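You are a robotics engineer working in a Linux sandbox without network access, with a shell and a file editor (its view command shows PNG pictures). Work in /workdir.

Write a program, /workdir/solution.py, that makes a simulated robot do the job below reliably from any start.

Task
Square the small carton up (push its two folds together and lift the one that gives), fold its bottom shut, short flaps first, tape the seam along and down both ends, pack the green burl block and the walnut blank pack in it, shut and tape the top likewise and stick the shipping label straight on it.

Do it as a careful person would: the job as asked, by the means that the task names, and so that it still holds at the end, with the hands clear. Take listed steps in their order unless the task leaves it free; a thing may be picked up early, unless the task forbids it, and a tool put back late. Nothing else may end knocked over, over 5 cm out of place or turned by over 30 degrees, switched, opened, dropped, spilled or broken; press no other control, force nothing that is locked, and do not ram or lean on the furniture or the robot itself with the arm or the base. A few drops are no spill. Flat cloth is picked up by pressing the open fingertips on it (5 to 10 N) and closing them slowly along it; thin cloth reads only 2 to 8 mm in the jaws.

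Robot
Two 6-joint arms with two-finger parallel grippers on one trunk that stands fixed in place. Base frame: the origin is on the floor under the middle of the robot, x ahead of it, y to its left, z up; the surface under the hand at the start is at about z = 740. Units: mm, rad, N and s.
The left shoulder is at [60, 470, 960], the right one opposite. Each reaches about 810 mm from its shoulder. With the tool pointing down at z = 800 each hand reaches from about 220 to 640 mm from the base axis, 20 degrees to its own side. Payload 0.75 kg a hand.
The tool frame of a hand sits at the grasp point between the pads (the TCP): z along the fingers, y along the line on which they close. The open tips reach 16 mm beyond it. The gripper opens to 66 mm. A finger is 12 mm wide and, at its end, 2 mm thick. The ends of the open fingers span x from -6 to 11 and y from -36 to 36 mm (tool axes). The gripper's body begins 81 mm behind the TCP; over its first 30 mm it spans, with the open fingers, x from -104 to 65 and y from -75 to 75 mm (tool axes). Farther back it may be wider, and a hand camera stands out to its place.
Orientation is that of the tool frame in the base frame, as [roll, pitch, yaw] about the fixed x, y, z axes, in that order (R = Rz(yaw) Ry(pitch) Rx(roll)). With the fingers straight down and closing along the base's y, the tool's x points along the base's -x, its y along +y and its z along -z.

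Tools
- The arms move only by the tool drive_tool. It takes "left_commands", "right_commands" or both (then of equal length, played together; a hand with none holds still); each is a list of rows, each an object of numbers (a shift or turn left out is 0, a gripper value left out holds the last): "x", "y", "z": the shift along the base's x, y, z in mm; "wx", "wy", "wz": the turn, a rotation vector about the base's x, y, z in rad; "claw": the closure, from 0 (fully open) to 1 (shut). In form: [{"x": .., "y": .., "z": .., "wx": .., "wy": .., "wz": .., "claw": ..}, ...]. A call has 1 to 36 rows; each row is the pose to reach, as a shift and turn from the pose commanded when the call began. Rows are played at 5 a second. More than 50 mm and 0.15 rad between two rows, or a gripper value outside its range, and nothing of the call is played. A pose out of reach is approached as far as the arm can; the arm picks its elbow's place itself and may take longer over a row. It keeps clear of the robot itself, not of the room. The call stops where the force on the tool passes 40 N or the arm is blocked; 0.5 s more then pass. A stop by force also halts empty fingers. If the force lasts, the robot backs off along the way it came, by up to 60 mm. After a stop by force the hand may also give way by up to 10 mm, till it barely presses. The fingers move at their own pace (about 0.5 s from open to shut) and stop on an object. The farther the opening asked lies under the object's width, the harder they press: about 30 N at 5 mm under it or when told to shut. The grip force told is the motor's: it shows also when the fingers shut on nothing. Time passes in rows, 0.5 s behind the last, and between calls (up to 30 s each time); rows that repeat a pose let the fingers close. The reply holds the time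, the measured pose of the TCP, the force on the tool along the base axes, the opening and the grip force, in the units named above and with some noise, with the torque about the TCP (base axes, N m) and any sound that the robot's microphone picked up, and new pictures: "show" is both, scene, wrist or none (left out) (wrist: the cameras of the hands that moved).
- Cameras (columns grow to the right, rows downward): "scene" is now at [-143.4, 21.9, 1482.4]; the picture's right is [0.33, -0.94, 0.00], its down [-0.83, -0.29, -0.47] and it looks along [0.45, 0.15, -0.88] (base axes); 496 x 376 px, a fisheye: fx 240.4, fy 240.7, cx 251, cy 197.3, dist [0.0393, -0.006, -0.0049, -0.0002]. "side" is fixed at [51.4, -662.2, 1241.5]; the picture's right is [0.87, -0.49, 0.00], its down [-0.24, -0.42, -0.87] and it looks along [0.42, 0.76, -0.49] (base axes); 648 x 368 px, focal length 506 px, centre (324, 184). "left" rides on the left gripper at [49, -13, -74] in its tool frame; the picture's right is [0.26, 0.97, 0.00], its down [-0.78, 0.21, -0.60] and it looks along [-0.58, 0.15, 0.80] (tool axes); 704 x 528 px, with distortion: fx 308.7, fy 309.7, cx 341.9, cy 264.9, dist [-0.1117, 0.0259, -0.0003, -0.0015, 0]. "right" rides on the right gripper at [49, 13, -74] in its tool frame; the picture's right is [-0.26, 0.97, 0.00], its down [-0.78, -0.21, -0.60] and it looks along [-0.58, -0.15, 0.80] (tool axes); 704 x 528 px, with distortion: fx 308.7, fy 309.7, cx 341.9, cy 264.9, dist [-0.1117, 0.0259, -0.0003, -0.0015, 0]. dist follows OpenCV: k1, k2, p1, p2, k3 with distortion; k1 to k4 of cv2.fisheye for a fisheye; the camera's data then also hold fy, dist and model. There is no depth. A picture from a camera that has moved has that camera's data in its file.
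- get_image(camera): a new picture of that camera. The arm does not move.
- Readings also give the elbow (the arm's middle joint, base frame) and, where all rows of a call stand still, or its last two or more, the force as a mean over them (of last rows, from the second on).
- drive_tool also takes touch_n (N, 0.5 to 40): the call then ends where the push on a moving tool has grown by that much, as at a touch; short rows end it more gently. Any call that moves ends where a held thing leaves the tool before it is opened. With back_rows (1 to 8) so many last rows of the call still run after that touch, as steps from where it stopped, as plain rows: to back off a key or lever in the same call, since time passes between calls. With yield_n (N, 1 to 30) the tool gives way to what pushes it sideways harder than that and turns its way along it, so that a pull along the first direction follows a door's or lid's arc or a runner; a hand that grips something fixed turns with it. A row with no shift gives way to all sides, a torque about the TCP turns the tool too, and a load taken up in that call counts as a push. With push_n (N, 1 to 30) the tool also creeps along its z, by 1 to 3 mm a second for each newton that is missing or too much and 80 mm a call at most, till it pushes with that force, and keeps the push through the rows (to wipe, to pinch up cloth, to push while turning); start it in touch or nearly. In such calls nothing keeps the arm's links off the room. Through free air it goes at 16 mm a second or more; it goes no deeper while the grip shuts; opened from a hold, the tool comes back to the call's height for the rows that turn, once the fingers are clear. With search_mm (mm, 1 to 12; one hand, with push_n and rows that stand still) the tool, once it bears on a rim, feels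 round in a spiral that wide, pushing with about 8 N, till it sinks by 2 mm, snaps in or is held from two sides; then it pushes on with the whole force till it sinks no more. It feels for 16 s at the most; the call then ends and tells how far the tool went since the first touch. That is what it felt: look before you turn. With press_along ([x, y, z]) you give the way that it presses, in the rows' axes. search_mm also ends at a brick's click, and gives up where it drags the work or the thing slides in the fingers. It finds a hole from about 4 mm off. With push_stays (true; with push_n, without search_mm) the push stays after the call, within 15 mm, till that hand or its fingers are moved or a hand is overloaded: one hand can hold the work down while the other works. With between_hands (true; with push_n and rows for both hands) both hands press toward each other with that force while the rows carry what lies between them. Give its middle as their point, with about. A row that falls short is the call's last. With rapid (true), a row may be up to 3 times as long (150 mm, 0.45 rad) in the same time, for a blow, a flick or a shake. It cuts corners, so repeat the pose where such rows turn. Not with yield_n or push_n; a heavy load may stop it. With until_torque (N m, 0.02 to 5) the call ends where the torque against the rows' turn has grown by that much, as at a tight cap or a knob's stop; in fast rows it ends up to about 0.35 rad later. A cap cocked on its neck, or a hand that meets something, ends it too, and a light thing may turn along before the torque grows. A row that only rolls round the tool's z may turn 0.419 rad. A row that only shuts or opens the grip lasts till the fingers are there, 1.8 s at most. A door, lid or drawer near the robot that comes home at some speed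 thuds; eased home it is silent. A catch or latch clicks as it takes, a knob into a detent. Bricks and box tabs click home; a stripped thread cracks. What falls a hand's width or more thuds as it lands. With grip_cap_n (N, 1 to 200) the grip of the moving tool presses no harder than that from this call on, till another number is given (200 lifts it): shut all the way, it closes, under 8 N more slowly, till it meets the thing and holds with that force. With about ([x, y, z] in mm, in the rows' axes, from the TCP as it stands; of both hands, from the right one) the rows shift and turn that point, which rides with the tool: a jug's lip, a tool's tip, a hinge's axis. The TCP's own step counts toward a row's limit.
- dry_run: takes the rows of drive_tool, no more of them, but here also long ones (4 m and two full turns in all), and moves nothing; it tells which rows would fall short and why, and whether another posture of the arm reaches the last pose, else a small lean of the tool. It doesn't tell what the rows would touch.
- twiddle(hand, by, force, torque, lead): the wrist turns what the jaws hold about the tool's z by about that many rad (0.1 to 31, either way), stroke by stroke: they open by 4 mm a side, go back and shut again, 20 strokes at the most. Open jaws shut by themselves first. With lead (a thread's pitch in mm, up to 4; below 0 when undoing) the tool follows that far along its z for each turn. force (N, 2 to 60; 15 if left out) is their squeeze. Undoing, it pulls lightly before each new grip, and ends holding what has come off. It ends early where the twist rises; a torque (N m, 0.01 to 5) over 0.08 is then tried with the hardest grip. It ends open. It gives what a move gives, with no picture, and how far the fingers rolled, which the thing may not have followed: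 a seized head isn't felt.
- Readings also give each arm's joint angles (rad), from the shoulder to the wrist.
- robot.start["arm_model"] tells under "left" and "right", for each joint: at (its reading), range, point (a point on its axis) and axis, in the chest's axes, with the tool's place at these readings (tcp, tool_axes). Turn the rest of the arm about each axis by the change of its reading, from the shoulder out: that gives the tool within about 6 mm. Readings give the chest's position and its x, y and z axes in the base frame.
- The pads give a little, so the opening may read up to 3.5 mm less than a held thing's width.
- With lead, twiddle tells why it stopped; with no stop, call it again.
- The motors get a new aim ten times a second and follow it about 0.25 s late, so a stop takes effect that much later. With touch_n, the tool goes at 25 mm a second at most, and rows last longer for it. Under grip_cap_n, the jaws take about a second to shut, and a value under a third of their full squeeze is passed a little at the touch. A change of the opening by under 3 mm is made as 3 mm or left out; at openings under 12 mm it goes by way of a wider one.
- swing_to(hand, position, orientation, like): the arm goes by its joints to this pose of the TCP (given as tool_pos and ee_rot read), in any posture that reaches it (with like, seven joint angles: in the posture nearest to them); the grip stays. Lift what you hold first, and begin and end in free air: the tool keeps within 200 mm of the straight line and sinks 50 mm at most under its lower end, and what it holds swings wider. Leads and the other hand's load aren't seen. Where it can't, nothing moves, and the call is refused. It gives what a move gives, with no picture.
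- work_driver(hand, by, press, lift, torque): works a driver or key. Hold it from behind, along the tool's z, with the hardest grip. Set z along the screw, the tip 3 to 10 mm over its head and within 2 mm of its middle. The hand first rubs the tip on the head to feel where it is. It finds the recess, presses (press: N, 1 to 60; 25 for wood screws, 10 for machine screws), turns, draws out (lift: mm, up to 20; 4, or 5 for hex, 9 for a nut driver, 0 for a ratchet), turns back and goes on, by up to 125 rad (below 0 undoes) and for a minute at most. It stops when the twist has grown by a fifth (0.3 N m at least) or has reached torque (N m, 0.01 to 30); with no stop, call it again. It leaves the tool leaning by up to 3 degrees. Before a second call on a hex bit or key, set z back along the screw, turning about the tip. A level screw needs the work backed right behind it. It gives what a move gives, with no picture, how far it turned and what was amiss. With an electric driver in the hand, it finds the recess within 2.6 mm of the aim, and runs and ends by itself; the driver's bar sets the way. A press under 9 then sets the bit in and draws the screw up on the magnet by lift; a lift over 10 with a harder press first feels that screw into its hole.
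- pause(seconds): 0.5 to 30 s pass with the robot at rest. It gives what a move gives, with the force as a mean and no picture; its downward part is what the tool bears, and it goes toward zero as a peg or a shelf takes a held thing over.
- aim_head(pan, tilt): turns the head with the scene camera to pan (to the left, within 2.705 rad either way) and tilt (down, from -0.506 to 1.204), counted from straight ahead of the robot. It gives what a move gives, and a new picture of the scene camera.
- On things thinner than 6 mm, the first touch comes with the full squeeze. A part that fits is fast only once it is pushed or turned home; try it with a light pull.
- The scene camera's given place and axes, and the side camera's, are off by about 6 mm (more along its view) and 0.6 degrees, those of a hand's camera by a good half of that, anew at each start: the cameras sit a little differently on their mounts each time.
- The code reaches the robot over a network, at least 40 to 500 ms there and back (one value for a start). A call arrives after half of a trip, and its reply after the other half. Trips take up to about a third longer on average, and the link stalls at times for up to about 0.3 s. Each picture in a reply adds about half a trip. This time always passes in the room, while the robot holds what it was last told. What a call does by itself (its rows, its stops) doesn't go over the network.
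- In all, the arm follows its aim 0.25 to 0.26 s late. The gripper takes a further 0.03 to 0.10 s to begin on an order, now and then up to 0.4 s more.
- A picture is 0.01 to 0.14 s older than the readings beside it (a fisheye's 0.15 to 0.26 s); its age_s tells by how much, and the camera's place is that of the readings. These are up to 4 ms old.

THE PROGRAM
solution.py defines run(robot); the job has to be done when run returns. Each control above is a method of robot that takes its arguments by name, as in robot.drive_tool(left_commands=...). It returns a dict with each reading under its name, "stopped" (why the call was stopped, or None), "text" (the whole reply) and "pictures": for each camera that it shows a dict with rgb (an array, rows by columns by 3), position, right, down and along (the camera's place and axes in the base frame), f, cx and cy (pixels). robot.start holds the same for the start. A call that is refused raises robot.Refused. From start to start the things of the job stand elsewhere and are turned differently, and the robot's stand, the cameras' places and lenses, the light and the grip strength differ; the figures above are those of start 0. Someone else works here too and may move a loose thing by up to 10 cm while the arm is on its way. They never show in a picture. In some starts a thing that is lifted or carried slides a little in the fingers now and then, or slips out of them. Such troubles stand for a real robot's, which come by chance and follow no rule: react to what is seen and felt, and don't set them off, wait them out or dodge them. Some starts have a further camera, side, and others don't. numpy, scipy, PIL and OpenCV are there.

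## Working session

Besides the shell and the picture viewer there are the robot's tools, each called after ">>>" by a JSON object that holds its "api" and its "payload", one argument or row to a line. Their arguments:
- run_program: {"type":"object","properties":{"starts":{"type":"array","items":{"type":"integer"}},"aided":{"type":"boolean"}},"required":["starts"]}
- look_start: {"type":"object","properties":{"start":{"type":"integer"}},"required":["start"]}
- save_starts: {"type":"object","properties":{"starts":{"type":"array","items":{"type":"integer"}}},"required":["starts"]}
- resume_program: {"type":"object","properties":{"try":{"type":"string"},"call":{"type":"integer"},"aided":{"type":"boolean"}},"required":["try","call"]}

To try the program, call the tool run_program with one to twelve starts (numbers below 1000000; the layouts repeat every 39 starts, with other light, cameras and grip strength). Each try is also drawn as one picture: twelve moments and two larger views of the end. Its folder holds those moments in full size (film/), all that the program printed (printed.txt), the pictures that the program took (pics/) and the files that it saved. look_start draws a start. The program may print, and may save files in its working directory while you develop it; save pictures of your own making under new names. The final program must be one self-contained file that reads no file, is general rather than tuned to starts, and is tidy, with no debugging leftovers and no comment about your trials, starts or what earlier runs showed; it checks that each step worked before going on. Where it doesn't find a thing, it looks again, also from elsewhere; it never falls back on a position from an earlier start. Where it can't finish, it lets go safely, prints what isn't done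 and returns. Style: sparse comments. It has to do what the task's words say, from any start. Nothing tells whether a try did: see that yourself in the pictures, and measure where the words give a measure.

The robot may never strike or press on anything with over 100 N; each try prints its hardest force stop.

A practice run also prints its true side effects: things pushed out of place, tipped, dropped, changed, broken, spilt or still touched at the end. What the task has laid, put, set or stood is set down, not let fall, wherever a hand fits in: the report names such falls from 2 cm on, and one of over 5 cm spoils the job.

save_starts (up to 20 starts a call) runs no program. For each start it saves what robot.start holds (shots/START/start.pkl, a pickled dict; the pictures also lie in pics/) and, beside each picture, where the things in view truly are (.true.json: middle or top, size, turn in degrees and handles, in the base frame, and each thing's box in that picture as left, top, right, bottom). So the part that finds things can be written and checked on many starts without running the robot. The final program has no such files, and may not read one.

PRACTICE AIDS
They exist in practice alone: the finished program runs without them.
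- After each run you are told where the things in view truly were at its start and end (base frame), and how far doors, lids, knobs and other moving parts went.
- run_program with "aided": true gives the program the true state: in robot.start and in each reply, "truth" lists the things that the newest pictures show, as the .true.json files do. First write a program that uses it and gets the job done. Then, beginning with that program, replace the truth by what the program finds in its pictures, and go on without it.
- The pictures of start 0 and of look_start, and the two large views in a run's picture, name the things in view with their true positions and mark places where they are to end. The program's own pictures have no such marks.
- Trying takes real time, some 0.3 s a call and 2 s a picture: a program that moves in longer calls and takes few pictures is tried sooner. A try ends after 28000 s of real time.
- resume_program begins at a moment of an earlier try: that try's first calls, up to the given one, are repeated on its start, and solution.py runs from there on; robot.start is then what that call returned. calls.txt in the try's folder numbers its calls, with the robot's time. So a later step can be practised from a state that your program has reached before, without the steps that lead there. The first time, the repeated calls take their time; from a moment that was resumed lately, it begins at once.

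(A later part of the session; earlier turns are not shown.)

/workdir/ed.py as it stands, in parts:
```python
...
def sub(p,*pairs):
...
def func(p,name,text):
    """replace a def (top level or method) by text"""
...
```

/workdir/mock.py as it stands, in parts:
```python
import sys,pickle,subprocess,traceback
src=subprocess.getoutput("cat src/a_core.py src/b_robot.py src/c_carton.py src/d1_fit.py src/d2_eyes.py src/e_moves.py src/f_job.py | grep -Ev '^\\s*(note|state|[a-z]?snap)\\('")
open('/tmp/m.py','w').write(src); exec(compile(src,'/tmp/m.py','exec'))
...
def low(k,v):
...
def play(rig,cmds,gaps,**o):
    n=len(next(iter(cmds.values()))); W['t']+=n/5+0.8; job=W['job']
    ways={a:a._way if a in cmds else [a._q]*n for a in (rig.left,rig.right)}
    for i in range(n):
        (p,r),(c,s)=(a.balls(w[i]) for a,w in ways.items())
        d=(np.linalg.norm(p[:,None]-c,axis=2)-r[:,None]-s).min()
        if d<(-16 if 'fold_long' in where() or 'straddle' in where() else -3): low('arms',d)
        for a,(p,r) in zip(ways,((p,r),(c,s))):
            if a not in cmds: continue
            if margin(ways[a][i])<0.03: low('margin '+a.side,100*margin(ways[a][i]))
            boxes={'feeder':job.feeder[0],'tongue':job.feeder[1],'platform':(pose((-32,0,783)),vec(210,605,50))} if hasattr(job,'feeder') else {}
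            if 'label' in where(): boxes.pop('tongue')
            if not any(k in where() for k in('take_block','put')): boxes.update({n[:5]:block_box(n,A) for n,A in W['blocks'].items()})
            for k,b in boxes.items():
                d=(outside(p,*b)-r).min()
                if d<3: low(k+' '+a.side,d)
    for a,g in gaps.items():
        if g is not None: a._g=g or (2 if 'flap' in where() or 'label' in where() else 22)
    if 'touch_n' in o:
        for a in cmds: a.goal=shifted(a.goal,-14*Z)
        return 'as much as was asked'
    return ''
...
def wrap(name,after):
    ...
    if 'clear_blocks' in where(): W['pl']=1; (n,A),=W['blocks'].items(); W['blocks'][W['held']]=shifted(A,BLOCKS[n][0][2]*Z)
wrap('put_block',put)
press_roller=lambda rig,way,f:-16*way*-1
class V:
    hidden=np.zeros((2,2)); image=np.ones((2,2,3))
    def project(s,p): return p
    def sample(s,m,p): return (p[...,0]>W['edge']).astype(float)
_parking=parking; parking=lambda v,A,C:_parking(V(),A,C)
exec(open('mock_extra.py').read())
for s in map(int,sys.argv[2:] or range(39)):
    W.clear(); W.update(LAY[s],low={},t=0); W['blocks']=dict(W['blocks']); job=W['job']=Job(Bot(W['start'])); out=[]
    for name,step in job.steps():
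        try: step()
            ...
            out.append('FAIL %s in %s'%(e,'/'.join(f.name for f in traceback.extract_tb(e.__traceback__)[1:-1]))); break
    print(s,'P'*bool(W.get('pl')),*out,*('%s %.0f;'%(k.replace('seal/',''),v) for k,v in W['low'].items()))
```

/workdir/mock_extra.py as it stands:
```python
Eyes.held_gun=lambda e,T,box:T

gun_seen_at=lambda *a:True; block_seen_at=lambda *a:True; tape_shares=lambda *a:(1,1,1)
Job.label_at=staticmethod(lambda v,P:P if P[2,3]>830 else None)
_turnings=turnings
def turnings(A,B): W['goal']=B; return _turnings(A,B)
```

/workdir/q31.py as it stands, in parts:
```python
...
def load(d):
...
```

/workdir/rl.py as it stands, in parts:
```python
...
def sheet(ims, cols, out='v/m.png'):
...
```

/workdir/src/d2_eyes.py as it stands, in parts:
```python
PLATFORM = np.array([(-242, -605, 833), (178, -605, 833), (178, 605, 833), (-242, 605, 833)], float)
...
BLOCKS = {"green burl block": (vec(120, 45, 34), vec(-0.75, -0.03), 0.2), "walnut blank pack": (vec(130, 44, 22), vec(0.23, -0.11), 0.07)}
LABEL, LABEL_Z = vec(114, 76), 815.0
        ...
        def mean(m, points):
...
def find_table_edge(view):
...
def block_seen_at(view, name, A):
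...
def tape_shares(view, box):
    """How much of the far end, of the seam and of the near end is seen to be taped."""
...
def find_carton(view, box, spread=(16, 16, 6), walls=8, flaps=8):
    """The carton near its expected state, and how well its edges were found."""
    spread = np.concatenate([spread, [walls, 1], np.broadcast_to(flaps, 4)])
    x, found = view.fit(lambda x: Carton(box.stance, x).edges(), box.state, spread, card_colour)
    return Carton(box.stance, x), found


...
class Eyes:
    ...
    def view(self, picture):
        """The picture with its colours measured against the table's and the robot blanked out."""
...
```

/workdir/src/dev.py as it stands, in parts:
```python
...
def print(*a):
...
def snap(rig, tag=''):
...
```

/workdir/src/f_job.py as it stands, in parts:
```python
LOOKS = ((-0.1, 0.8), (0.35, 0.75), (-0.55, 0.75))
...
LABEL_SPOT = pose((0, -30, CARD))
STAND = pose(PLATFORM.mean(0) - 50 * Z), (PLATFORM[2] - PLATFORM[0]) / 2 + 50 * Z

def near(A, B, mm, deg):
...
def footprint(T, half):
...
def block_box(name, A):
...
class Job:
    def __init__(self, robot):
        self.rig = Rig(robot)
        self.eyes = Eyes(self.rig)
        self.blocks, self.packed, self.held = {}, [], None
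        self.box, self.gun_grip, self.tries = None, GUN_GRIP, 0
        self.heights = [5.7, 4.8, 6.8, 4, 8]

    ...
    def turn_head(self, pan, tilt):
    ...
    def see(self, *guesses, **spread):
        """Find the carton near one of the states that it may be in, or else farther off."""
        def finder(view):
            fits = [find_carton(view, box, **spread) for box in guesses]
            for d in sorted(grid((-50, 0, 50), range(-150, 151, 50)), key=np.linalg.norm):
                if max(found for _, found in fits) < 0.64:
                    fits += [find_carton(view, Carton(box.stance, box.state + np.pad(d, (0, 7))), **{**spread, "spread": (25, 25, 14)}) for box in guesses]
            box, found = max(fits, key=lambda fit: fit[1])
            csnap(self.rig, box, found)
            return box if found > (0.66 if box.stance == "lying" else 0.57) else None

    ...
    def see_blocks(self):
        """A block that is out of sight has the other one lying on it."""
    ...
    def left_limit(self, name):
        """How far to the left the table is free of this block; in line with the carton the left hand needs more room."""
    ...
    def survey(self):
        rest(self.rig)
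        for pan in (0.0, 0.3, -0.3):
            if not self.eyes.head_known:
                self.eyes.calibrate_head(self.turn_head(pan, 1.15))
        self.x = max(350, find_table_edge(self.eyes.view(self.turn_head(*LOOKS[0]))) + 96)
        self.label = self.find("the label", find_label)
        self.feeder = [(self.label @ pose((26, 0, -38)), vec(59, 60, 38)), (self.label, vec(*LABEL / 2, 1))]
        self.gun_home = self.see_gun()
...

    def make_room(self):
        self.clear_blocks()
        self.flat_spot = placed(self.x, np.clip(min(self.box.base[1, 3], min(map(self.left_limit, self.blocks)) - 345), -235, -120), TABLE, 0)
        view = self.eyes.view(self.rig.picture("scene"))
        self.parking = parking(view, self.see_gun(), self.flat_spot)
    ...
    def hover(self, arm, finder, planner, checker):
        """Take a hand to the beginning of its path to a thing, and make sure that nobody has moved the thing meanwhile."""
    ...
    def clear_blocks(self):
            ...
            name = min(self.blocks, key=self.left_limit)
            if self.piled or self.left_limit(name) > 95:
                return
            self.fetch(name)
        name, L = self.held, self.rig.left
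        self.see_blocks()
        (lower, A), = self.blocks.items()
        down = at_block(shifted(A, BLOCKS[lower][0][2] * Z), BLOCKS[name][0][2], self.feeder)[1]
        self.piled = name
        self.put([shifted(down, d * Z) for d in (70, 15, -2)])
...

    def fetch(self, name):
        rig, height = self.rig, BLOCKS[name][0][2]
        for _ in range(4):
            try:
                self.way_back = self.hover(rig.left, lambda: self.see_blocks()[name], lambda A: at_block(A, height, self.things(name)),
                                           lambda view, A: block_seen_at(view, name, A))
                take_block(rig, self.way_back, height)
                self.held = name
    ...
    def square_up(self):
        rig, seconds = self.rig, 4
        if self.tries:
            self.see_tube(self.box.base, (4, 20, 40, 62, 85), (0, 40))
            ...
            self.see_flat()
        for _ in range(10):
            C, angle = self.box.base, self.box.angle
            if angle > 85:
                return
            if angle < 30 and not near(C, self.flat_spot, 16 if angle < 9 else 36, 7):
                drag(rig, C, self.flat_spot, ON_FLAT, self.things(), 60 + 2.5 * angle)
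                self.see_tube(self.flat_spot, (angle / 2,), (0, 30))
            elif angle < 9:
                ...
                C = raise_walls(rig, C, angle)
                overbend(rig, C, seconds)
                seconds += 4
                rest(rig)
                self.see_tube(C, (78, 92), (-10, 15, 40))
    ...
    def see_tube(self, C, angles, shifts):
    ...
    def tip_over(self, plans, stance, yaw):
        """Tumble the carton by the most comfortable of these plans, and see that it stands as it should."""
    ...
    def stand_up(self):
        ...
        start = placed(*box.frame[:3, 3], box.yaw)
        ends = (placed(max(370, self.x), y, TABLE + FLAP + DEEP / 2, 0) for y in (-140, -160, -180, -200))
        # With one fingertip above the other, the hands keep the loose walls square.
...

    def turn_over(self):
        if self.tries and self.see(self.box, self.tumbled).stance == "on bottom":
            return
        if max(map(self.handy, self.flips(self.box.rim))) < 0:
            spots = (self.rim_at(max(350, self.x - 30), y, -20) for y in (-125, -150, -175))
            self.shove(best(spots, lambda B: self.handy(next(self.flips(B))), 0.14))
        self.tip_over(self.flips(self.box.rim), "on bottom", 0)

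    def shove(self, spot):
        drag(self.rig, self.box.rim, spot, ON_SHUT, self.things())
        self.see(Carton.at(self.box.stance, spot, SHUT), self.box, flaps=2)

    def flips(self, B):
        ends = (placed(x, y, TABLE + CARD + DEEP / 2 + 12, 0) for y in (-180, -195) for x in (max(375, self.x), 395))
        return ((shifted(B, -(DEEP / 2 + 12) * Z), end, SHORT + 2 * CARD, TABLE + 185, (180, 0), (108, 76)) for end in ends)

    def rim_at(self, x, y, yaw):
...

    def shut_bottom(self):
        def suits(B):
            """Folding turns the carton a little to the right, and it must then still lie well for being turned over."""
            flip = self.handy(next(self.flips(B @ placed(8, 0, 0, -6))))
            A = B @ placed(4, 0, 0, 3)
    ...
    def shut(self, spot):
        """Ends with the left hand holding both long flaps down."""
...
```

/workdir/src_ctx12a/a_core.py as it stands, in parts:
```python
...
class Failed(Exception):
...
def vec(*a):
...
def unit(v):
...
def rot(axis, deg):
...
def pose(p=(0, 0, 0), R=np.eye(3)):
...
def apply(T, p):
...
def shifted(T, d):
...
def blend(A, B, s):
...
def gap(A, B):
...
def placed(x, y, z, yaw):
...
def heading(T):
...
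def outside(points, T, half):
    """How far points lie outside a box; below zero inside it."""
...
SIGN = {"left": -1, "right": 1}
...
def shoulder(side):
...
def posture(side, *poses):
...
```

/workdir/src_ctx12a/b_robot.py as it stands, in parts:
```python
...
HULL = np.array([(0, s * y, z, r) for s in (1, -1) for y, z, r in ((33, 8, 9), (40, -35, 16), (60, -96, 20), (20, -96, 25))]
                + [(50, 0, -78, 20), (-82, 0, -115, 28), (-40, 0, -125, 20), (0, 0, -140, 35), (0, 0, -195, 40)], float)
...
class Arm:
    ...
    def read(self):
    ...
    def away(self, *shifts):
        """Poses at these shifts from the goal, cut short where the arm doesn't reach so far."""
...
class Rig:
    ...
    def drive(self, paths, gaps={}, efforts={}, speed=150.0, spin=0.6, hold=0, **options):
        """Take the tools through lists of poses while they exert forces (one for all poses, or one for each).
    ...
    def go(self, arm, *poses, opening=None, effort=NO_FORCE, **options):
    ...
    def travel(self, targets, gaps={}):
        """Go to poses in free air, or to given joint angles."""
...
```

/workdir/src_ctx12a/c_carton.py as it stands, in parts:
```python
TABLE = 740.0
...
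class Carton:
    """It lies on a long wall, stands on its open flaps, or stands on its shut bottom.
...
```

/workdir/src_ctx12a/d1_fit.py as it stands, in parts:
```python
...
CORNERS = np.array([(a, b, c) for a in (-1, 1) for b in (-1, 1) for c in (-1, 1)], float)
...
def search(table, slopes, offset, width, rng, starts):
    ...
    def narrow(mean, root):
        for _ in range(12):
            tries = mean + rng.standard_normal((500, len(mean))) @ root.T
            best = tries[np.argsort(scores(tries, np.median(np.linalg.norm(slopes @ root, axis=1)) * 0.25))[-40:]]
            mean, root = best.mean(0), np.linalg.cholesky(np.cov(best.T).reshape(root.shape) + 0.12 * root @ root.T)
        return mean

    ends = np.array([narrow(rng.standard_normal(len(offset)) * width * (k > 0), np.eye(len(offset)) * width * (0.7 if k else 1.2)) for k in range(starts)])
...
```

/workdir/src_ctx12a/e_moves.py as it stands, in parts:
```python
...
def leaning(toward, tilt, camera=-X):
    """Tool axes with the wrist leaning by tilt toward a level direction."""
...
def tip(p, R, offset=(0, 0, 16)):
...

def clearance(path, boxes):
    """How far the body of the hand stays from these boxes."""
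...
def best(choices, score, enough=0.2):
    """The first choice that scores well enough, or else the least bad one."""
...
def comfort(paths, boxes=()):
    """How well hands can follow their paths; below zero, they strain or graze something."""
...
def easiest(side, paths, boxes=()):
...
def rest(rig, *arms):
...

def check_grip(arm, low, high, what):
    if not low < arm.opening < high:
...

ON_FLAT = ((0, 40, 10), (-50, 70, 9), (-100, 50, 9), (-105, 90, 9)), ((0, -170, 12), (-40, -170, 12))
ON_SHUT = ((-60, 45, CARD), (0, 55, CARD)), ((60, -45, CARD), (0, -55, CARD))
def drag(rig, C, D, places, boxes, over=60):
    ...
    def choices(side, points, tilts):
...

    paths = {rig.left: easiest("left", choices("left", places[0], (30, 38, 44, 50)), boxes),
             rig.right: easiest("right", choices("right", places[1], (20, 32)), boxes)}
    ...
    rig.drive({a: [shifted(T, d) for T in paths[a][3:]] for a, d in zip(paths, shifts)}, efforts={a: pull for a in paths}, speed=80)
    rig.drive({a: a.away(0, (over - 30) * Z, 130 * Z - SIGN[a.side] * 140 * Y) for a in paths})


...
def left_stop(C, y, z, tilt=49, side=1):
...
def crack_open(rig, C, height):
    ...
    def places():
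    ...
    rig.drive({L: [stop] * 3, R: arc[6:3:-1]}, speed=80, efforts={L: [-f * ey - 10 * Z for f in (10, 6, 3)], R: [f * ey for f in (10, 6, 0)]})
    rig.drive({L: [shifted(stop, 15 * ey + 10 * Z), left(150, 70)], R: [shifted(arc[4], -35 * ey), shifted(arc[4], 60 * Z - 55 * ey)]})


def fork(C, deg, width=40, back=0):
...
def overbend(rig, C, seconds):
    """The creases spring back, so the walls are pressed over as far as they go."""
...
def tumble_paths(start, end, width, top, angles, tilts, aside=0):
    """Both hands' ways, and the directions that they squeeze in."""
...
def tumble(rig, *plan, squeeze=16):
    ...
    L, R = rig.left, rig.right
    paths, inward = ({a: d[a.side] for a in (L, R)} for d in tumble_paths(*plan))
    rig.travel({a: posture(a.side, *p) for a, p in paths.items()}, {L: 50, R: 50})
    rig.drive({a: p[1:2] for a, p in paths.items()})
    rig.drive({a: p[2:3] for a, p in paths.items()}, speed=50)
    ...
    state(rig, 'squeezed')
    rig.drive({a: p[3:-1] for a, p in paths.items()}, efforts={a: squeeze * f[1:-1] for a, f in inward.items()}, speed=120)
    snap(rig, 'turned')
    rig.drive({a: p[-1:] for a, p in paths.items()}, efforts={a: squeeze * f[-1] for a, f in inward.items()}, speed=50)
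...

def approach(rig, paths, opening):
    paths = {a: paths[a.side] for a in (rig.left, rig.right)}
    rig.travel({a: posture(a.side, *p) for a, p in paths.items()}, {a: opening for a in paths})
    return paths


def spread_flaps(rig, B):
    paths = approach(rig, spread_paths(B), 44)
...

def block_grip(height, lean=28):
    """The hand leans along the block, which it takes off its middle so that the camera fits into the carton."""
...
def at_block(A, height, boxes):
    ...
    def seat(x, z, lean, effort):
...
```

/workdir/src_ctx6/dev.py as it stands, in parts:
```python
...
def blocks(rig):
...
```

```bash
cd /workdir && for d in runs/08[23]*; do echo "## $d"; grep -E '\] arc' $d/out.txt | cut -c1-150 | head -4; done; sed -n '/^== 2/,/^== 3/p' runs/083_start1/out.txt | grep -v slack | cut -c1-150 | sed -n '1,60p' | awk '!/1.00 true/'
```

```text
## runs/082_start3
[80 t160] arc | L e[-33 -19 2] F[0 -1 -1] g14 | R e[-3 20 1] F[-1 0 -1] g14 lying [347 -142 4 2 0 0 0 0 0]
[96 t185] arc | L e[-5 1 0] F[2 11 8] g14 | R e[4 7 7] F[0 -9 8] g14 lying [342 -130 4 54 0 0 0 0 0]
## runs/083_start1
[82 t161] arc | L e[-46 -22 0] F[-1 -2 4] g14 | R e[-3 17 0] F[0 -1 -2] g14 lying [343 -241 7 2 0 0 0 0 0]
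[99 t187] arc | L e[-5 1 0] F[4 3 4] g14 | R e[2 5 3] F[-1 -8 5] g14 lying [341 -232 7 53 0 0 0 0 0]
[122 t234] arc | L e[-7 2 0] F[2 6 8] g15 | R e[2 11 3] F[0 -6 2] g14 lying [342 -212 4 56 0 0 0 0 0]
## runs/083_start12
[91 t177] arc | L e[-36 -19 1] F[0 0 0] g14 | R e[-1 18 1] F[-1 -1 -1] g14 lying [349 -167 2 2 0 0 0 0 0]
[108 t203] arc | L e[-3 2 -1] F[2 10 7] g14 | R e[1 7 6] F[-1 -8 6] g14 lying [350 -155 3 54 0 0 0 0 0]
## runs/083_start14
[73 t160] arc | L e[-48 -23 0] F[0 -4 4] g13 | R e[-2 18 0] F[1 0 -2] g14 lying [353 -248 6 2 0 0 0 0 0]
[90 t190] arc | L e[-7 3 0] F[2 6 5] g14 | R e[1 9 3] F[0 -6 3] g14 lying [350 -232 6 53 0 0 0 0 0]
## runs/083_start20
[231 t408] arc | L e[-7 2 1] F[2 8 8] g13 | R e[3 7 4] F[0 -8 6] g13 lying [341 -194 4 54 0 0 0 0 0]
## runs/083_start22
[164 t328] arc | L e[-4 3 0] F[2 9 5] g12 | R e[5 7 5] F[0 -8 5] g14 lying [355 -202 -1 54 0 0 0 0 0]
## runs/083_start27
[76 t152] arc | L e[-37 -14 0] F[1 -2 3] g14 | R e[-1 18 1] F[0 -1 -1] g14 lying [315 -242 11 2 0 0 0 0 0]
## runs/083_start29
[80 t165] arc | L e[-8 3 0] F[2 10 3] g14 | R e[1 7 4] F[-2 -9 7] g14 lying [367 -216 -1 54 0 0 0 0 0]
## runs/083_start32
[66 t135] arc | L e[-3 2 0] F[2 9 8] g14 | R e[4 8 6] F[1 -7 4] g14 lying [366 -164 -1 54 0 0 0 0 0]
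## runs/083_start9
== 2 square the carton up: call 62 t=120
[70 t136] see lying [358 -227 -1 1 0 1 -1 -2 0] 0.79 true lying [356 -225 -1 2 0 0 0 0 0]
[82 t161] arc | L e[-46 -22 0] F[-1 -2 4] g14 | R e[-3 17 0] F[0 -1 -2] g14 lying [343 -241 7 2 0 0 0 0 0]
[85 t165] see lying [347 -244 6 1 0 0 0 -2 0] 0.79 true lying [343 -241 7 2 0 0 0 0 0]
[99 t187] arc | L e[-5 1 0] F[4 3 4] g14 | R e[2 5 3] F[-1 -8 5] g14 lying [341 -232 7 53 0 0 0 0 0]
[102 t191] see lying [344 -232 8 15 0 0 0 -2 0] 0.74 true lying [342 -231 7 17 0 0 0 0 0]
[111 t209] see lying [350 -226 4 1 0 0 0 -2 0] 0.85 true lying [347 -224 4 3 0 0 0 0 0]
[122 t234] arc | L e[-7 2 0] F[2 6 8] g15 | R e[2 11 3] F[0 -6 2] g14 lying [342 -212 4 56 0 0 0 0 0]
[125 t239] see lying [346 -212 5 16 0 0 -1 -2 0] 0.77 true lying [343 -211 5 18 0 0 0 0 0]
[133 t262] raised | L e[-2 2 0] F[2 4 8] g40 | R e[-4 7 -4] F[0 -3 0] g40 lying [339 -201 4 100 0 0 0 0 0]
[137 t267] pinned | L e[-2 3 0] F[-1 10 7] g40 | R e[-3 5 0] F[-6 -8 25] g42 lying [340 -202 4 101 0 0 0 0 0]
[138 t270] alone | L e[4 2 10] F[1 -2 0] g40 | R e[-4 8 -1] F[-2 1 21] g42 lying [340 -202 4 103 0 0 0 0 0]
  [139] STOPPED stopped in row 6 (right hand): the held thing left the tool; the comma
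[144 t281] over 135 | L e[3 2 10] F[0 0 0] g40 | R e[0 2 2] F[-4 -7 16] g41 lying [343 -200 4 135 0 0 0 0 0]
[149 t292] see lying [342 -204 4 84 0 0 -1 -2 0] 0.85 true lying [342 -206 4 85 0 0 0 0 0]
[154 t307] raised | L e[-2 3 0] F[3 -2 5] g41 | R e[-6 8 0] F[-2 -2 0] g40 lying [339 -192 3 100 0 0 0 0 0]
[159 t312] pinned | L e[-2 3 0] F[0 7 8] g40 | R e[-5 5 3] F[-4 -5 24] g42 lying [339 -193 3 101 0 0 0 0 0]
[160 t315] alone | L e[5 2 11] F[0 -1 -1] g40 | R e[-5 9 2] F[-2 2 20] g42 lying [339 -193 3 103 0 0 0 0 0]
  [161] STOPPED stopped in row 6 (right hand): the held thing left the tool; the comma
[166 t329] over 135 | L e[5 2 11] F[0 -1 0] g40 | R e[-1 4 5] F[-3 -7 18] g40 lying [344 -188 2 135 0 0 0 0 0]
[171 t340] see lying [341 -195 3 84 0 0 -1 -2 1] 0.84 true lying [341 -197 3 85 0 0 0 0 0]
[176 t355] raised | L e[-2 2 0] F[3 1 6] g41 | R e[-4 6 -3] F[-2 -3 0] g39 lying [338 -185 2 100 0 0 0 0 0]
[180 t359] pinned | L e[-2 3 0] F[-2 12 9] g40 | R e[-4 3 1] F[-5 -9 24] g40 lying [339 -185 2 101 0 0 0 0 0]
[181 t362] alone | L e[4 3 12] F[2 -1 -1] g40 | R e[-4 8 -1] F[0 2 17] g42 lying [339 -185 2 104 0 0 0 0 0]
  [182] STOPPED stopped in row 6 (right hand): the held thing left the tool; the comma
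[188 t382] over 137 | L e[4 3 12] F[1 0 -1] g40 | R e[3 3 7] F[-3 -4 16] g41 lying [345 -177 2 135 0 0 0 0 0]
[193 t393] see lying [344 -182 2 85 0 0 -1 -1 1] 0.85 true lying [343 -185 2 86 0 0 0 0 0]
[198 t408] raised | L e[-1 1 1] F[1 6 6] g40 | R e[-4 4 -4] F[-2 -4 1] g41 lying [342 -173 2 100 0 0 0 0 0]
[202 t412] pinned | L e[-1 1 1] F[-1 9 7] g40 | R e[-3 3 1] F[-5 -6 23] g42 lying [342 -173 2 101 0 0 0 0 0]
[203 t416] alone | L e[5 1 9] F[2 -2 -1] g40 | R e[-4 6 0] F[0 2 18] g42 lying [342 -174 2 103 0 0 0 0 0]
  [204] STOPPED stopped in row 5 (right hand): the held thing left the tool; the comma
[211 t440] over 137 | L e[4 1 9] F[0 0 0] g40 | R e[2 4 7] F[-2 -6 19] g39 lying [349 -162 0 135 0 0 0 0 0]
[216 t450] see lying [344 -171 1 85 0 0 0 -1 1] 0.87 true lying [344 -174 1 86 0 0 0 0 0]
[221 t465] raised | L e[-2 2 0] F[3 0 6] g41 | R e[-5 7 -2] F[-2 -2 0] g39 lying [342 -160 1 100 0 0 0 0 0]
[226 t470] pinned | L e[-2 3 0] F[0 10 8] g40 | R e[-5 5 3] F[-4 -7 23] g40 lying [343 -160 1 102 0 0 0 0 0]
[227 t473] alone | L e[3 3 10] F[2 -2 -1] g40 | R e[-5 9 2] F[1 3 18] g42 lying [343 -161 1 104 0 0 0 0 0]
[234 t500] over 137 | L e[2 3 10] F[2 -1 -1] g40 | R e[5 5 9] F[-2 -6 18] g40 lying [353 -150 -1 135 0 0 0 0 0]
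[238 t510] see lying [348 -158 0 85 0 0 1 -2 1] 0.85 true lying [348 -163 0 87 0 0 0 0 0]
  FAILED: the walls won't stand square
[244 t522] see lying [348 -158 0 86 0 0 1 -2 1] 0.84 true lying [348 -163 0 87 0 0 0 0 0]
[245 t522] green [364 148 762] y-15 true [364 148 779] y-14 t0; walnu [364 148 740] y-15 true [363 146 751] y-14 t0;
== 3 stand it on end: call 245 t=522
```

```bash
cd /workdir && cat > q45.py <<'E'
from plib import *
import sys
exec(open('src/f_job.py').read())
LAY=pickle.load(open('layouts.pkl','rb'))
ims=[]
def sc(s):
    W=LAY[s]; lab=W['label']; feeder=(lab @ pose((26, 0, -38)), vec(59, 60, 38)); out=[]
    for n,A in W['blocks'].items():
        things=[STAND,feeder,(lab,vec(*LABEL/2+10,8))]+[block_box(m,B) for m,B in W['blocks'].items() if m!=n]
        p=at_block(A,BLOCKS[n][0][2],things)
        P=np.array([apply(blend(a,b,t),HULL[:,:3]) for a,b in zip(p,p[1:]) for t in np.linspace(0,1,12)])
        d=min((outside(P,*b)-HULL[:,3]).min() for b in (feeder,(lab,vec(*LABEL/2,1))))
        lift=outside(footprint(shifted(A,75*Z),BLOCKS[n][0]/2*(1,1,0)),lab,vec(*LABEL/2,1)).min()
        out.append('%s %.2f hull %.0f lift %.0f'%(n[:5],comfort({'left':p},things),d,lift) if min(d,lift)<12 or comfort({'left':p},things)<0.05 else '')
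    return ' '.join(out)
for s in range(39):
    t=sc(s)
    if not t.strip(): continue
    print(s,t); W=LAY[s]; lab=W['label']
    im=Image.new('RGB',(330,300),'white'); d=ImageDraw.Draw(im)
    def poly(T,h,c): d.polygon([((450-p[1])*.6,(700-p[0])*.6) for p in apply(T,CORNERS[[1,3,7,5]]*h)],outline=c)
    poly(W['flat']@pose(-75*Y),vec(126,185,0),'brown'); poly(lab @ pose((26, 0, -38)), vec(59, 60, 38),'grey'); poly(lab,vec(*LABEL/2,1),'blue')
    for n,A in W['blocks'].items(): poly(*block_box(n,A),'green' if n[0]=='g' else 'red')
    d.line([(0,(700-W['edge'])*.6),(330,(700-W['edge'])*.6)],fill='black'); d.text((3,3),str(s),fill='black'); ims.append(im)
from rl import sheet
sheet(ims,4)
E
python3 q45.py
```

```text
0  walnu 0.30 hull -3 lift -1
2  walnu 0.25 hull 2 lift 28
5 green 0.30 hull 7 lift 53 walnu 0.20 hull -9 lift 21
9  walnu 0.20 hull 1 lift 24
14  walnu 0.15 hull -15 lift 13
22 green 0.23 hull -15 lift 4 
23 green 0.23 hull -15 lift 12 
31  walnu 0.30 hull 31 lift 5
35 green 0.30 hull 1 lift 28 
```

View /workdir/v/m.png

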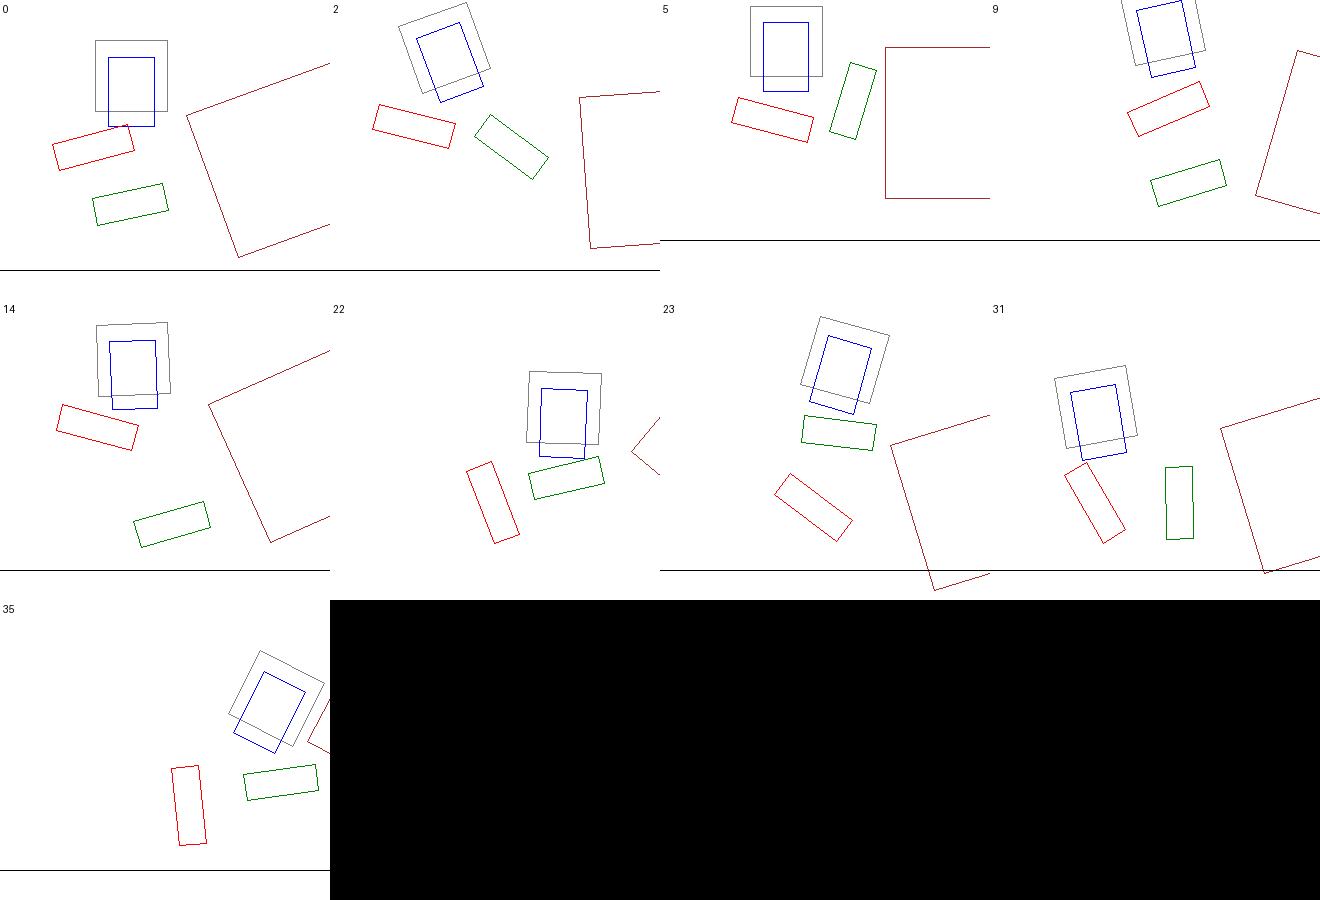

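```bash
cd /workdir && python3 - <<'E'
from ed import *
func('e_moves.py','clearance','''
def clearance(path, boxes, parts=HULL[HULL[:, 2] < -70]):
    """How far these parts of the hand (its body, if none are named) stay from the boxes."""
    p = np.array([apply(T, parts[:, :3]) for T in path])
    p = np.linspace(p[:-1], p[1:], 9)
    return min(((outside(p, *box) - parts[:, 3]).min() for box in boxes), default=99.0)
''')
sub('e_moves.py',
('ON_FLAT = ((0, 40, 10), (-50, 70, 9), (-100, 50, 9), (-105, 90, 9)), ((0, -170, 12), (-40, -170, 12))',
 'ON_FLAT = [(x, y, 9) for x in (0, -35, 35, -70, -100) for y in (65, 90, 35)], ((0, -170, 12), (-40, -170, 12))'),
('choices("left", places[0], (30, 38, 44, 50))','choices("left", places[0], (28, 36, 43))'),
('''    rig.drive({a: a.away(0, (over - 30) * Z, 130 * Z - SIGN[a.side] * 140 * Y) for a in paths})
''','''    rig.drive({a: a.away(0, (over - 30) * Z, over * Z) for a in paths})
    rest(rig)
'''),
('''R: [shifted(arc[4], -35 * ey), shifted(arc[4], 60 * Z - 55 * ey)]})
''','''R: [shifted(arc[4], -35 * ey), shifted(arc[4], 60 * Z - 55 * ey)]})
    rest(rig)
'''),
('''    rig.drive({a: p[3:-1] for a, p in paths.items()}, efforts={a: squeeze * f[1:-1] for a, f in inward.items()}, speed=120)
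''','''    efforts = {a: squeeze * inward[a] + lift * Z for a, lift in ((L, 5), (R, 1))}
    rig.drive({a: p[3:4] for a, p in paths.items()}, efforts={a: f[1] for a, f in efforts.items()}, speed=120)
    snap(rig, 'up')
    if gap(L.read, R.read)[0] < gap(L.goal, R.goal)[0] - 12:
        raise Failed("the carton slipped")
    rig.drive({a: p[4:-1] for a, p in paths.items()}, efforts={a: f[2:-1] for a, f in efforts.items()}, speed=120)
'''))
func('e_moves.py','block_grip','''
def block_grip(height, lean=28, along=-30):
    """The hand leans along the block, which it takes off its middle so that the camera fits into the carton."""
    return pose((along, 0, height + 2), leaning(X, lean, X))
''')
func('e_moves.py','at_block','''
def at_block(A, height, boxes, places=(-30,)):
    grips = (A @ placed(0, 0, 0, turn) @ block_grip(height, lean, along) for along in places for lean in (28, 19) for turn in (0, 180))
    paths = ([G @ pose(-125 * Z), G, shifted(G, 110 * Z - 20 * X)] for G in grips)
    return best(paths, lambda path: min(comfort({"left": path}, boxes), 0.2 + clearance(path, boxes, HULL) / 60))


def draw_block(rig, path, shift):
    L = rig.left
    rig.go(L, path[1], speed=80)
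    rig.go(L, opening=0, hold=4, grip_cap_n=200)
    check_grip(L, 17, 50, "the block")
    rig.go(L, *(shifted(path[1], d) for d in (6 * Z, shift + 6 * Z, shift)), speed=60)
    rig.go(L, opening=62, hold=2)
    rig.go(L, shifted(path[0], shift))
''')
sub('f_job.py',
('STAND = pose(PLATFORM.mean(0) - 50 * Z), (PLATFORM[2] - PLATFORM[0]) / 2 + 50 * Z','STAND = pose(PLATFORM.mean(0) - 50 * Z), (PLATFORM[2] - PLATFORM[0]) / 2 + (18, 0, 60)'),
('[5.7, 4.8, 6.8, 4, 8]','[4.8, 4.2, 5.5, 4.6, 6.5]'),
('''        self.x = max(350, find_table_edge(self.eyes.view(self.turn_head(*LOOKS[0]))) + 96)
''','''        self.x = max(350, find_table_edge(self.eyes.view(self.turn_head(*LOOKS[0]))) + 96)
'''),
('''        self.flat_spot = placed(self.x, np.clip(min(self.box.base[1, 3], min(map(self.left_limit, self.blocks)) - 345), -235, -120), TABLE, 0)
''','''        x, y = max(356, self.x - 36), min(self.box.base[1, 3], min(map(self.left_limit, self.blocks)) - 345)
        self.flat_spot = placed(x, np.clip(y, -228 + 0.6 * (x - 356), -120), TABLE, 0)
'''),
('''            if self.piled or self.left_limit(name) > 95:
                return
            self.fetch(name)
        name, L = self.held, self.rig.left
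        self.see_blocks()
''','''            if self.piled or self.left_limit(name) > 95:
                return
            self.draw_out(max(self.blocks, key=self.left_limit))
            self.fetch(name)
        name, L = self.held, self.rig.left
        rest(self.rig, L)
        self.see_blocks()
'''),
('BLOCKS[name][0][2], self.feeder)[1]','BLOCKS[name][0][2], self.things(lower))[1]'),
('''    def fetch(self, name):
        rig, height = self.rig, BLOCKS[name][0][2]
        for _ in range(4):
            try:
                self.way_back = self.hover(rig.left, lambda: self.see_blocks()[name], lambda A: at_block(A, height, self.things(name)),
                                           lambda view, A: block_seen_at(view, name, A))
''','''    def label_gap(self, name, A):
        """How far a block at A, and the fingers that take it, stay from the label."""
        path = at_block(A, BLOCKS[name][0][2], self.things(name))
        return min(clearance(path, self.feeder, HULL), outside(footprint(placed(*A[:2, 3], LABEL_Z, heading(A)), BLOCKS[name][0] * (0.5, 0.5, 0)), *self.feeder[1]).min())

    def hover_at_block(self, name, *places):
        return self.hover(self.rig.left, lambda: self.see_blocks()[name], lambda A: at_block(A, BLOCKS[name][0][2], self.things(name), *places),
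                          lambda view, A: block_seen_at(view, name, A))

    def draw_out(self, name):
        """A block that lies too near the label is taken by its end and drawn away from it."""
        if self.label_gap(name, self.blocks[name]) < 7:
            path = self.hover_at_block(name, (30, 45))
            shift = best((-d * self.label[:3, 0] for d in range(15, 70, 8)), lambda d: self.label_gap(name, shifted(self.blocks[name], d)), 16)
            draw_block(self.rig, path, shift)
            rest(self.rig, self.rig.left)

    def fetch(self, name):
        rig, height = self.rig, BLOCKS[name][0][2]
        for _ in range(4):
            try:
                self.draw_out(name)
                self.way_back = self.hover_at_block(name)
                if self.label_gap(name, self.blocks[name]) < 4:
                    raise Failed("a block lies too near the label")
'''),
('''        rig, seconds = self.rig, 4
''','''        rig, bends = self.rig, 0
'''),
('''        for _ in range(10):
            C, angle = self.box.base, self.box.angle
            if angle > 85:
                return
            if angle < 30 and not near(C, self.flat_spot, 16 if angle < 9 else 36, 7):
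''','''        for _ in range(12):
            C, angle = self.box.base, self.box.angle
            if angle > 87 - 4 * bends:
                return
            if angle < 30 and not near(C, self.flat_spot, *((16, 6) if angle < 9 else (40, 12))):
'''),
('''                overbend(rig, C, seconds)
                seconds += 4
''','''                bends += 1
                overbend(rig, C, 5 * bends)
'''),
('(180, 0), (108, 76))','(180, 0), (102.5, 77.5))'),
('''            fits = [find_carton(view, box, **spread) for box in guesses]
''','''            fits = [find_carton(view, box, **spread) for box in guesses]
'''))
sub('d2_eyes.py',('''    return Carton(box.stance, x), found
''','''    box = Carton(box.stance, x)
    return box, found + (0.15 * tape_shares(view, box)[1] if box.flaps.min() > 70 else 0)
'''))
sub('mock.py',("wrap('put_block',put)","wrap('put_block',put)\n_do=Job.draw_out\ndef do(j,n): W['dn']=n; _do(j,n)\nJob.draw_out=do\nwrap('draw_block',lambda rig,p,d:(W['blocks'].update({W['dn']:shifted(W['blocks'][W['dn']],d)}),low('drew',np.linalg.norm(d))))"),("('take_block','put')","('take_block','put','draw_block')"))
E
./mockall.sh > /tmp/all.txt; ./mf.sh 'FAIL|Error|drew|tongue|drag'
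```

```text
0 drew pack/draw_out 23
2 drew pack/draw_out 23
3 P tongue left raise_walls -0
5 drew pack/draw_out 31
9 P drew make_room/clear_blocks/draw_out 23
14 drew pack/draw_out 39
22 P drew make_room/clear_blocks/draw_out 47; tongue left raise_walls -7; tongue left stand_up/tumble 3; tongue left turn_over/tumble -11
23 tongue left pack/draw_out/draw_block -7; drew pack/draw_out 39
27 FAIL the left hand can't reach [ 240. -141. 1028.] in shut_bottom/shut/fold_short_flaps/approach
30 P margin left drag 2
31 drew pack/draw_out 15
35 P drew make_room/clear_blocks/draw_out 31; feeder left drag/travel 1; feeder left drag -29; tongue left drag -11; platform left drag -2; tongue left turn_over/tumble -1
```

```bash
cd /workdir && python3 - <<'E'
from ed import *
func('e_moves.py','drag','''
def drag_paths(C, D, places, boxes, over):
    way = [shifted(C, over * Z), shifted(C, 12 * Z)] + [blend(C, D, s) for s in np.linspace(0, 1, 6)]

    def choices(side, points, tilts):
        home = (shoulder(side) - way[4][:3, 3]) * (1, 1, 0)
        for tilt, place, turn, s in product(tilts, points, (0, -15, 15, 30), (1, -1)):
            toward = rot(Z, turn) @ home
            yield [tip(apply(W, place), leaning(toward, tilt, s * toward)) for W in way]

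    return {"left": easiest("left", choices("left", places[0], (28, 36, 43)), boxes), "right": easiest("right", choices("right", places[1], (20, 32)), boxes)}


def drag(rig, C, D, places, boxes, over=60):
    """Slide the carton from the pose C toward D under the fingertips of both hands; returns where it should then be."""
    plans = ((W, drag_paths(C, W, places, boxes, over)) for W in (D, blend(C, D, 0.5)))
    D, paths = best(plans, lambda plan: comfort(plan[1], boxes), 0.03)
    paths = approach(rig, paths, 14)
    rig.drive({a: p[1:2] for a, p in paths.items()})
    shifts = rig.seat({a: p[2] for a, p in paths.items()}, -9 * Z)
    pull = unit(D[:3, 3] - C[:3, 3] + 1e-6) * 4 - 9 * Z
    rig.drive({a: [shifted(T, d) for T in paths[a][3:]] for a, d in zip(paths, shifts)}, efforts={a: pull for a in paths}, speed=80)
    rig.drive({a: a.away(0, (over - 30) * Z, over * Z) for a in paths})
    rest(rig)
    return D
''')
sub('e_moves.py',
('''def approach(rig, paths, opening):
    paths = {a: paths[a.side] for a in (rig.left, rig.right)}
    rig.travel({a: posture(a.side, *p) for a, p in paths.items()}, {a: opening for a in paths})
    return paths


''',''),
('def check_grip(','''def approach(rig, paths, opening):
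    paths = {a: paths[a.side] for a in (rig.left, rig.right)}
    rig.travel({a: posture(a.side, *p) for a, p in paths.items()}, {a: opening for a in paths})
    return paths


def check_grip('''),
('''    paths, inward = ({a: d[a.side] for a in (L, R)} for d in tumble_paths(*plan))
    rig.travel({a: posture(a.side, *p) for a, p in paths.items()}, {L: 50, R: 50})
''','''    paths, inward = tumble_paths(*plan)
    paths, inward = approach(rig, paths, 50), {a: inward[a.side] for a in (L, R)}
'''),
('def at_block(A, height, boxes, places=(-30,)):\n    grips = (A @ placed(0, 0, 0, turn) @ block_grip(height, lean, along) for along in places for lean in (28, 19) for turn in (0, 180))',
 'def at_block(A, height, boxes, holds=((28, -30), (19, -30))):\n    grips = (A @ placed(0, 0, 0, turn) @ block_grip(height, *hold) for hold in holds for turn in (0, 180))'))
sub('f_job.py',
('self.hover_at_block(name, (30, 45))','self.hover_at_block(name, ((28, 30), (28, 45), (42, 48), (55, 50)))'),
('def hover_at_block(self, name, *places)','def hover_at_block(self, name, *holds)'),('self.things(name), *places)','self.things(name), *holds)'),
('''                drag(rig, C, self.flat_spot, ON_FLAT, self.things(), 60 + 2.5 * angle)
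                self.see_tube(self.flat_spot, (angle / 2,), (0, 30))''','''                self.see_tube(drag(rig, C, self.flat_spot, ON_FLAT, self.things(), 60 + 2.5 * angle), (angle / 2,), (0, 30))'''),
('''        drag(self.rig, self.box.rim, spot, ON_SHUT, self.things())
''','''        spot = drag(self.rig, self.box.rim, spot, ON_SHUT, self.things())
'''),
('''        self.flat_spot = placed(x, np.clip(y, -228 + 0.6 * (x - 356), -120), TABLE, 0)
''','''        spots = (placed(x, np.clip(y, -228 + 0.6 * (x - 356), -120), TABLE, 0) for x in (x, x - 10, x - 20))
        self.flat_spot = best(spots, lambda C: clearance([left_stop(C, 130, 0), left_stop(C, 190, 30)], self.feeder), 14)
'''),
('for y in (-180, -195) for x in (max(375, self.x), 395))','for y in (-180, -195) for x in (max(375, self.x), 395, 358, 342) if x > self.x - 40)'))
sub('mock.py',("    print(s,'P'","    if hasattr(job,'spots'): print(s,'spots',*job.spots)\n    print(s,'P'"),("exec(open('mock_extra.py').read())","exec(open('mock_extra.py').read())\n_shut=Job.shut\ndef shut(j,B): j.spots=getattr(j,'spots',[])+[np.round([*B[:2,3],heading(B)])]; _shut(j,B)\nJob.shut=shut"))
E
time ./mockall.sh > /tmp/all.txt; grep spots /tmp/all.txt | awk '{$2="";print}' | cut -d']' -f1 | sed 's/\[//; s/\.//g' | awk '{k=$2" "$3" "$4; a[k]=a[k]" "$1} END{for(k in a) print k":"a[k]}'; ./mf.sh 'FAIL|Error|tongue|drag|feeder|green|walnu|platf'
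```

```text
350 -115 -23: 0 2 6 7 8 11 12 13 14 15 16 18 20 21 24 25 31 32 33 34 36 37 38
350 -135 -19: 23 26 30
350 -115 -19: 10 17 22 35
350 -155 -23: 1 3
350 -155 -19: 4 19 28 29
350 -170 -19: 27
375 -115 -23: 5
375 -135 -19: 9
1 P green left stand_up/tumble -1
2 green left turn_over/tumble 1
4 P green left stand_up/tumble -0
6 P platform right tape/tape_seam 1
12 P platform right tape/tape_seam 2
16 platform right tape/tape_seam 2
22 tongue left turn_over/tumble -11
24 platform right tape/tape_seam 3
27 FAIL the left hand can't reach [ 240. -141. 1028.] in shut_bottom/shut/shut/fold_short_flaps/approach
29 P platform right tape/tape_seam 3
31 platform right tape/tape_seam -1
34 P green left stand_up/tumble -1
35 margin left drag 2; green left stand_up/tumble -0
36 P platform right tape/tape_seam 2
37 platform right tape/tape_seam 0
real	1m43.281s
user	3m20.398s
sys	0m1.174s
```

```bash
cd /workdir && python3 - <<'E'
from ed import *
func('f_job.py','shut_bottom','''
    def shut_bottom(self):
        self.shut(self.rim_at(max(352, self.x - 38), -115, -23))
''')
func('f_job.py','turn_over','''
    def turn_over(self):
        def handy(B):
            return max(map(self.handy, self.flips(B)))

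        if self.tries and self.see(self.box, self.tumbled).stance == "on bottom":
            return
        for _ in range(2):
            if handy(self.box.rim) < 0.05:
                self.shove(best((self.rim_at(x, y, -12) for y in (-150, -175, -200) for x in (375, 355, 335) if x > self.x - 45), handy, 0.18))
        self.tip_over(self.flips(self.box.rim), "on bottom", 0)
''')
sub('f_job.py',('for y in (-140, -160, -180, -200))','for y in (-140, -160, -180, -200, -215))'))
sub('mock.py',("wrap('put_block',put)","wrap('put_block',put)\n_sv=Job.shove\ndef sv(j,B): low('shove%s'%B[:2,3],0); _sv(j,B)\nJob.shove=sv"))
E
time ./mockall.sh > /tmp/all.txt; ./mf.sh 'FAIL|Error|tongue|drag|feeder|green|walnu|shove|margin'
```

```text
1 P green left stand_up/tumble -1; shove[ 355. -175.] turn_over 0; margin right shut_top/shut/fold_short_flaps/approach/travel 1
2 shove[ 355. -150.] turn_over 0
3 P margin right shut_bottom/shut/fold_short_flaps/approach/travel 3; shove[ 335. -150.] turn_over 0
4 P green left stand_up/tumble -0
8 P margin right shut_bottom/shut/fold_short_flaps/approach/travel 0
9 shove[ 375. -150.] turn_over 0
11 margin right shut_top/shut/fold_short_flaps/approach/travel 2
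12 P shove[ 375. -150.] turn_over 0; margin right shut_top/shut/fold_short_flaps/approach/travel 0
13 P shove[ 375. -150.] turn_over 0; margin right shut_top/shut/fold_short_flaps/approach/travel 3
16 margin right shut_top/shut/fold_short_flaps/approach/travel 2
17 P margin right shut_top/shut/fold_short_flaps/approach/travel 2
18 margin right shut_top/shut/fold_short_flaps/approach/travel 2
19 P shove[ 375. -150.] turn_over 0
21 margin right shut_top/shut/fold_short_flaps/approach/travel 3
22 shove[ 335. -150.] turn_over 0
23 margin right shut_top/shut/fold_short_flaps/approach/travel 2
25 P margin right shut_top/shut/fold_short_flaps/approach/travel 3
26 P shove[ 375. -150.] turn_over 0; margin right shut_top/shut/fold_short_flaps/approach/travel 1
27 shove[ 355. -150.] turn_over 0
28 margin right shut_bottom/shut/fold_short_flaps/approach/travel 0; shove[ 375. -150.] turn_over 0
29 P shove[ 375. -150.] turn_over 0; margin right shut_top/shut/fold_short_flaps/approach/travel 3
30 P shove[ 375. -150.] turn_over 0; margin right shut_top/shut/fold_short_flaps/approach/travel 0; margin left stick_label/lay_label 3
32 margin right shut_top/shut/fold_short_flaps/approach/travel 2
33 P margin right shut_top/shut/fold_short_flaps/approach/travel 1
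34 P green left stand_up/tumble -1; margin right shut_top/shut/fold_short_flaps/approach/travel 1
35 margin left drag 2; green left stand_up/tumble -0; shove[ 375. -150.] turn_over 0
38 P tongue left stand_up/tumble 3; shove[ 375. -150.] turn_over 0; margin right shut_top/shut/fold_short_flaps/approach/travel 3
real	2m9.155s
user	3m49.849s
sys	0m1.344s
```

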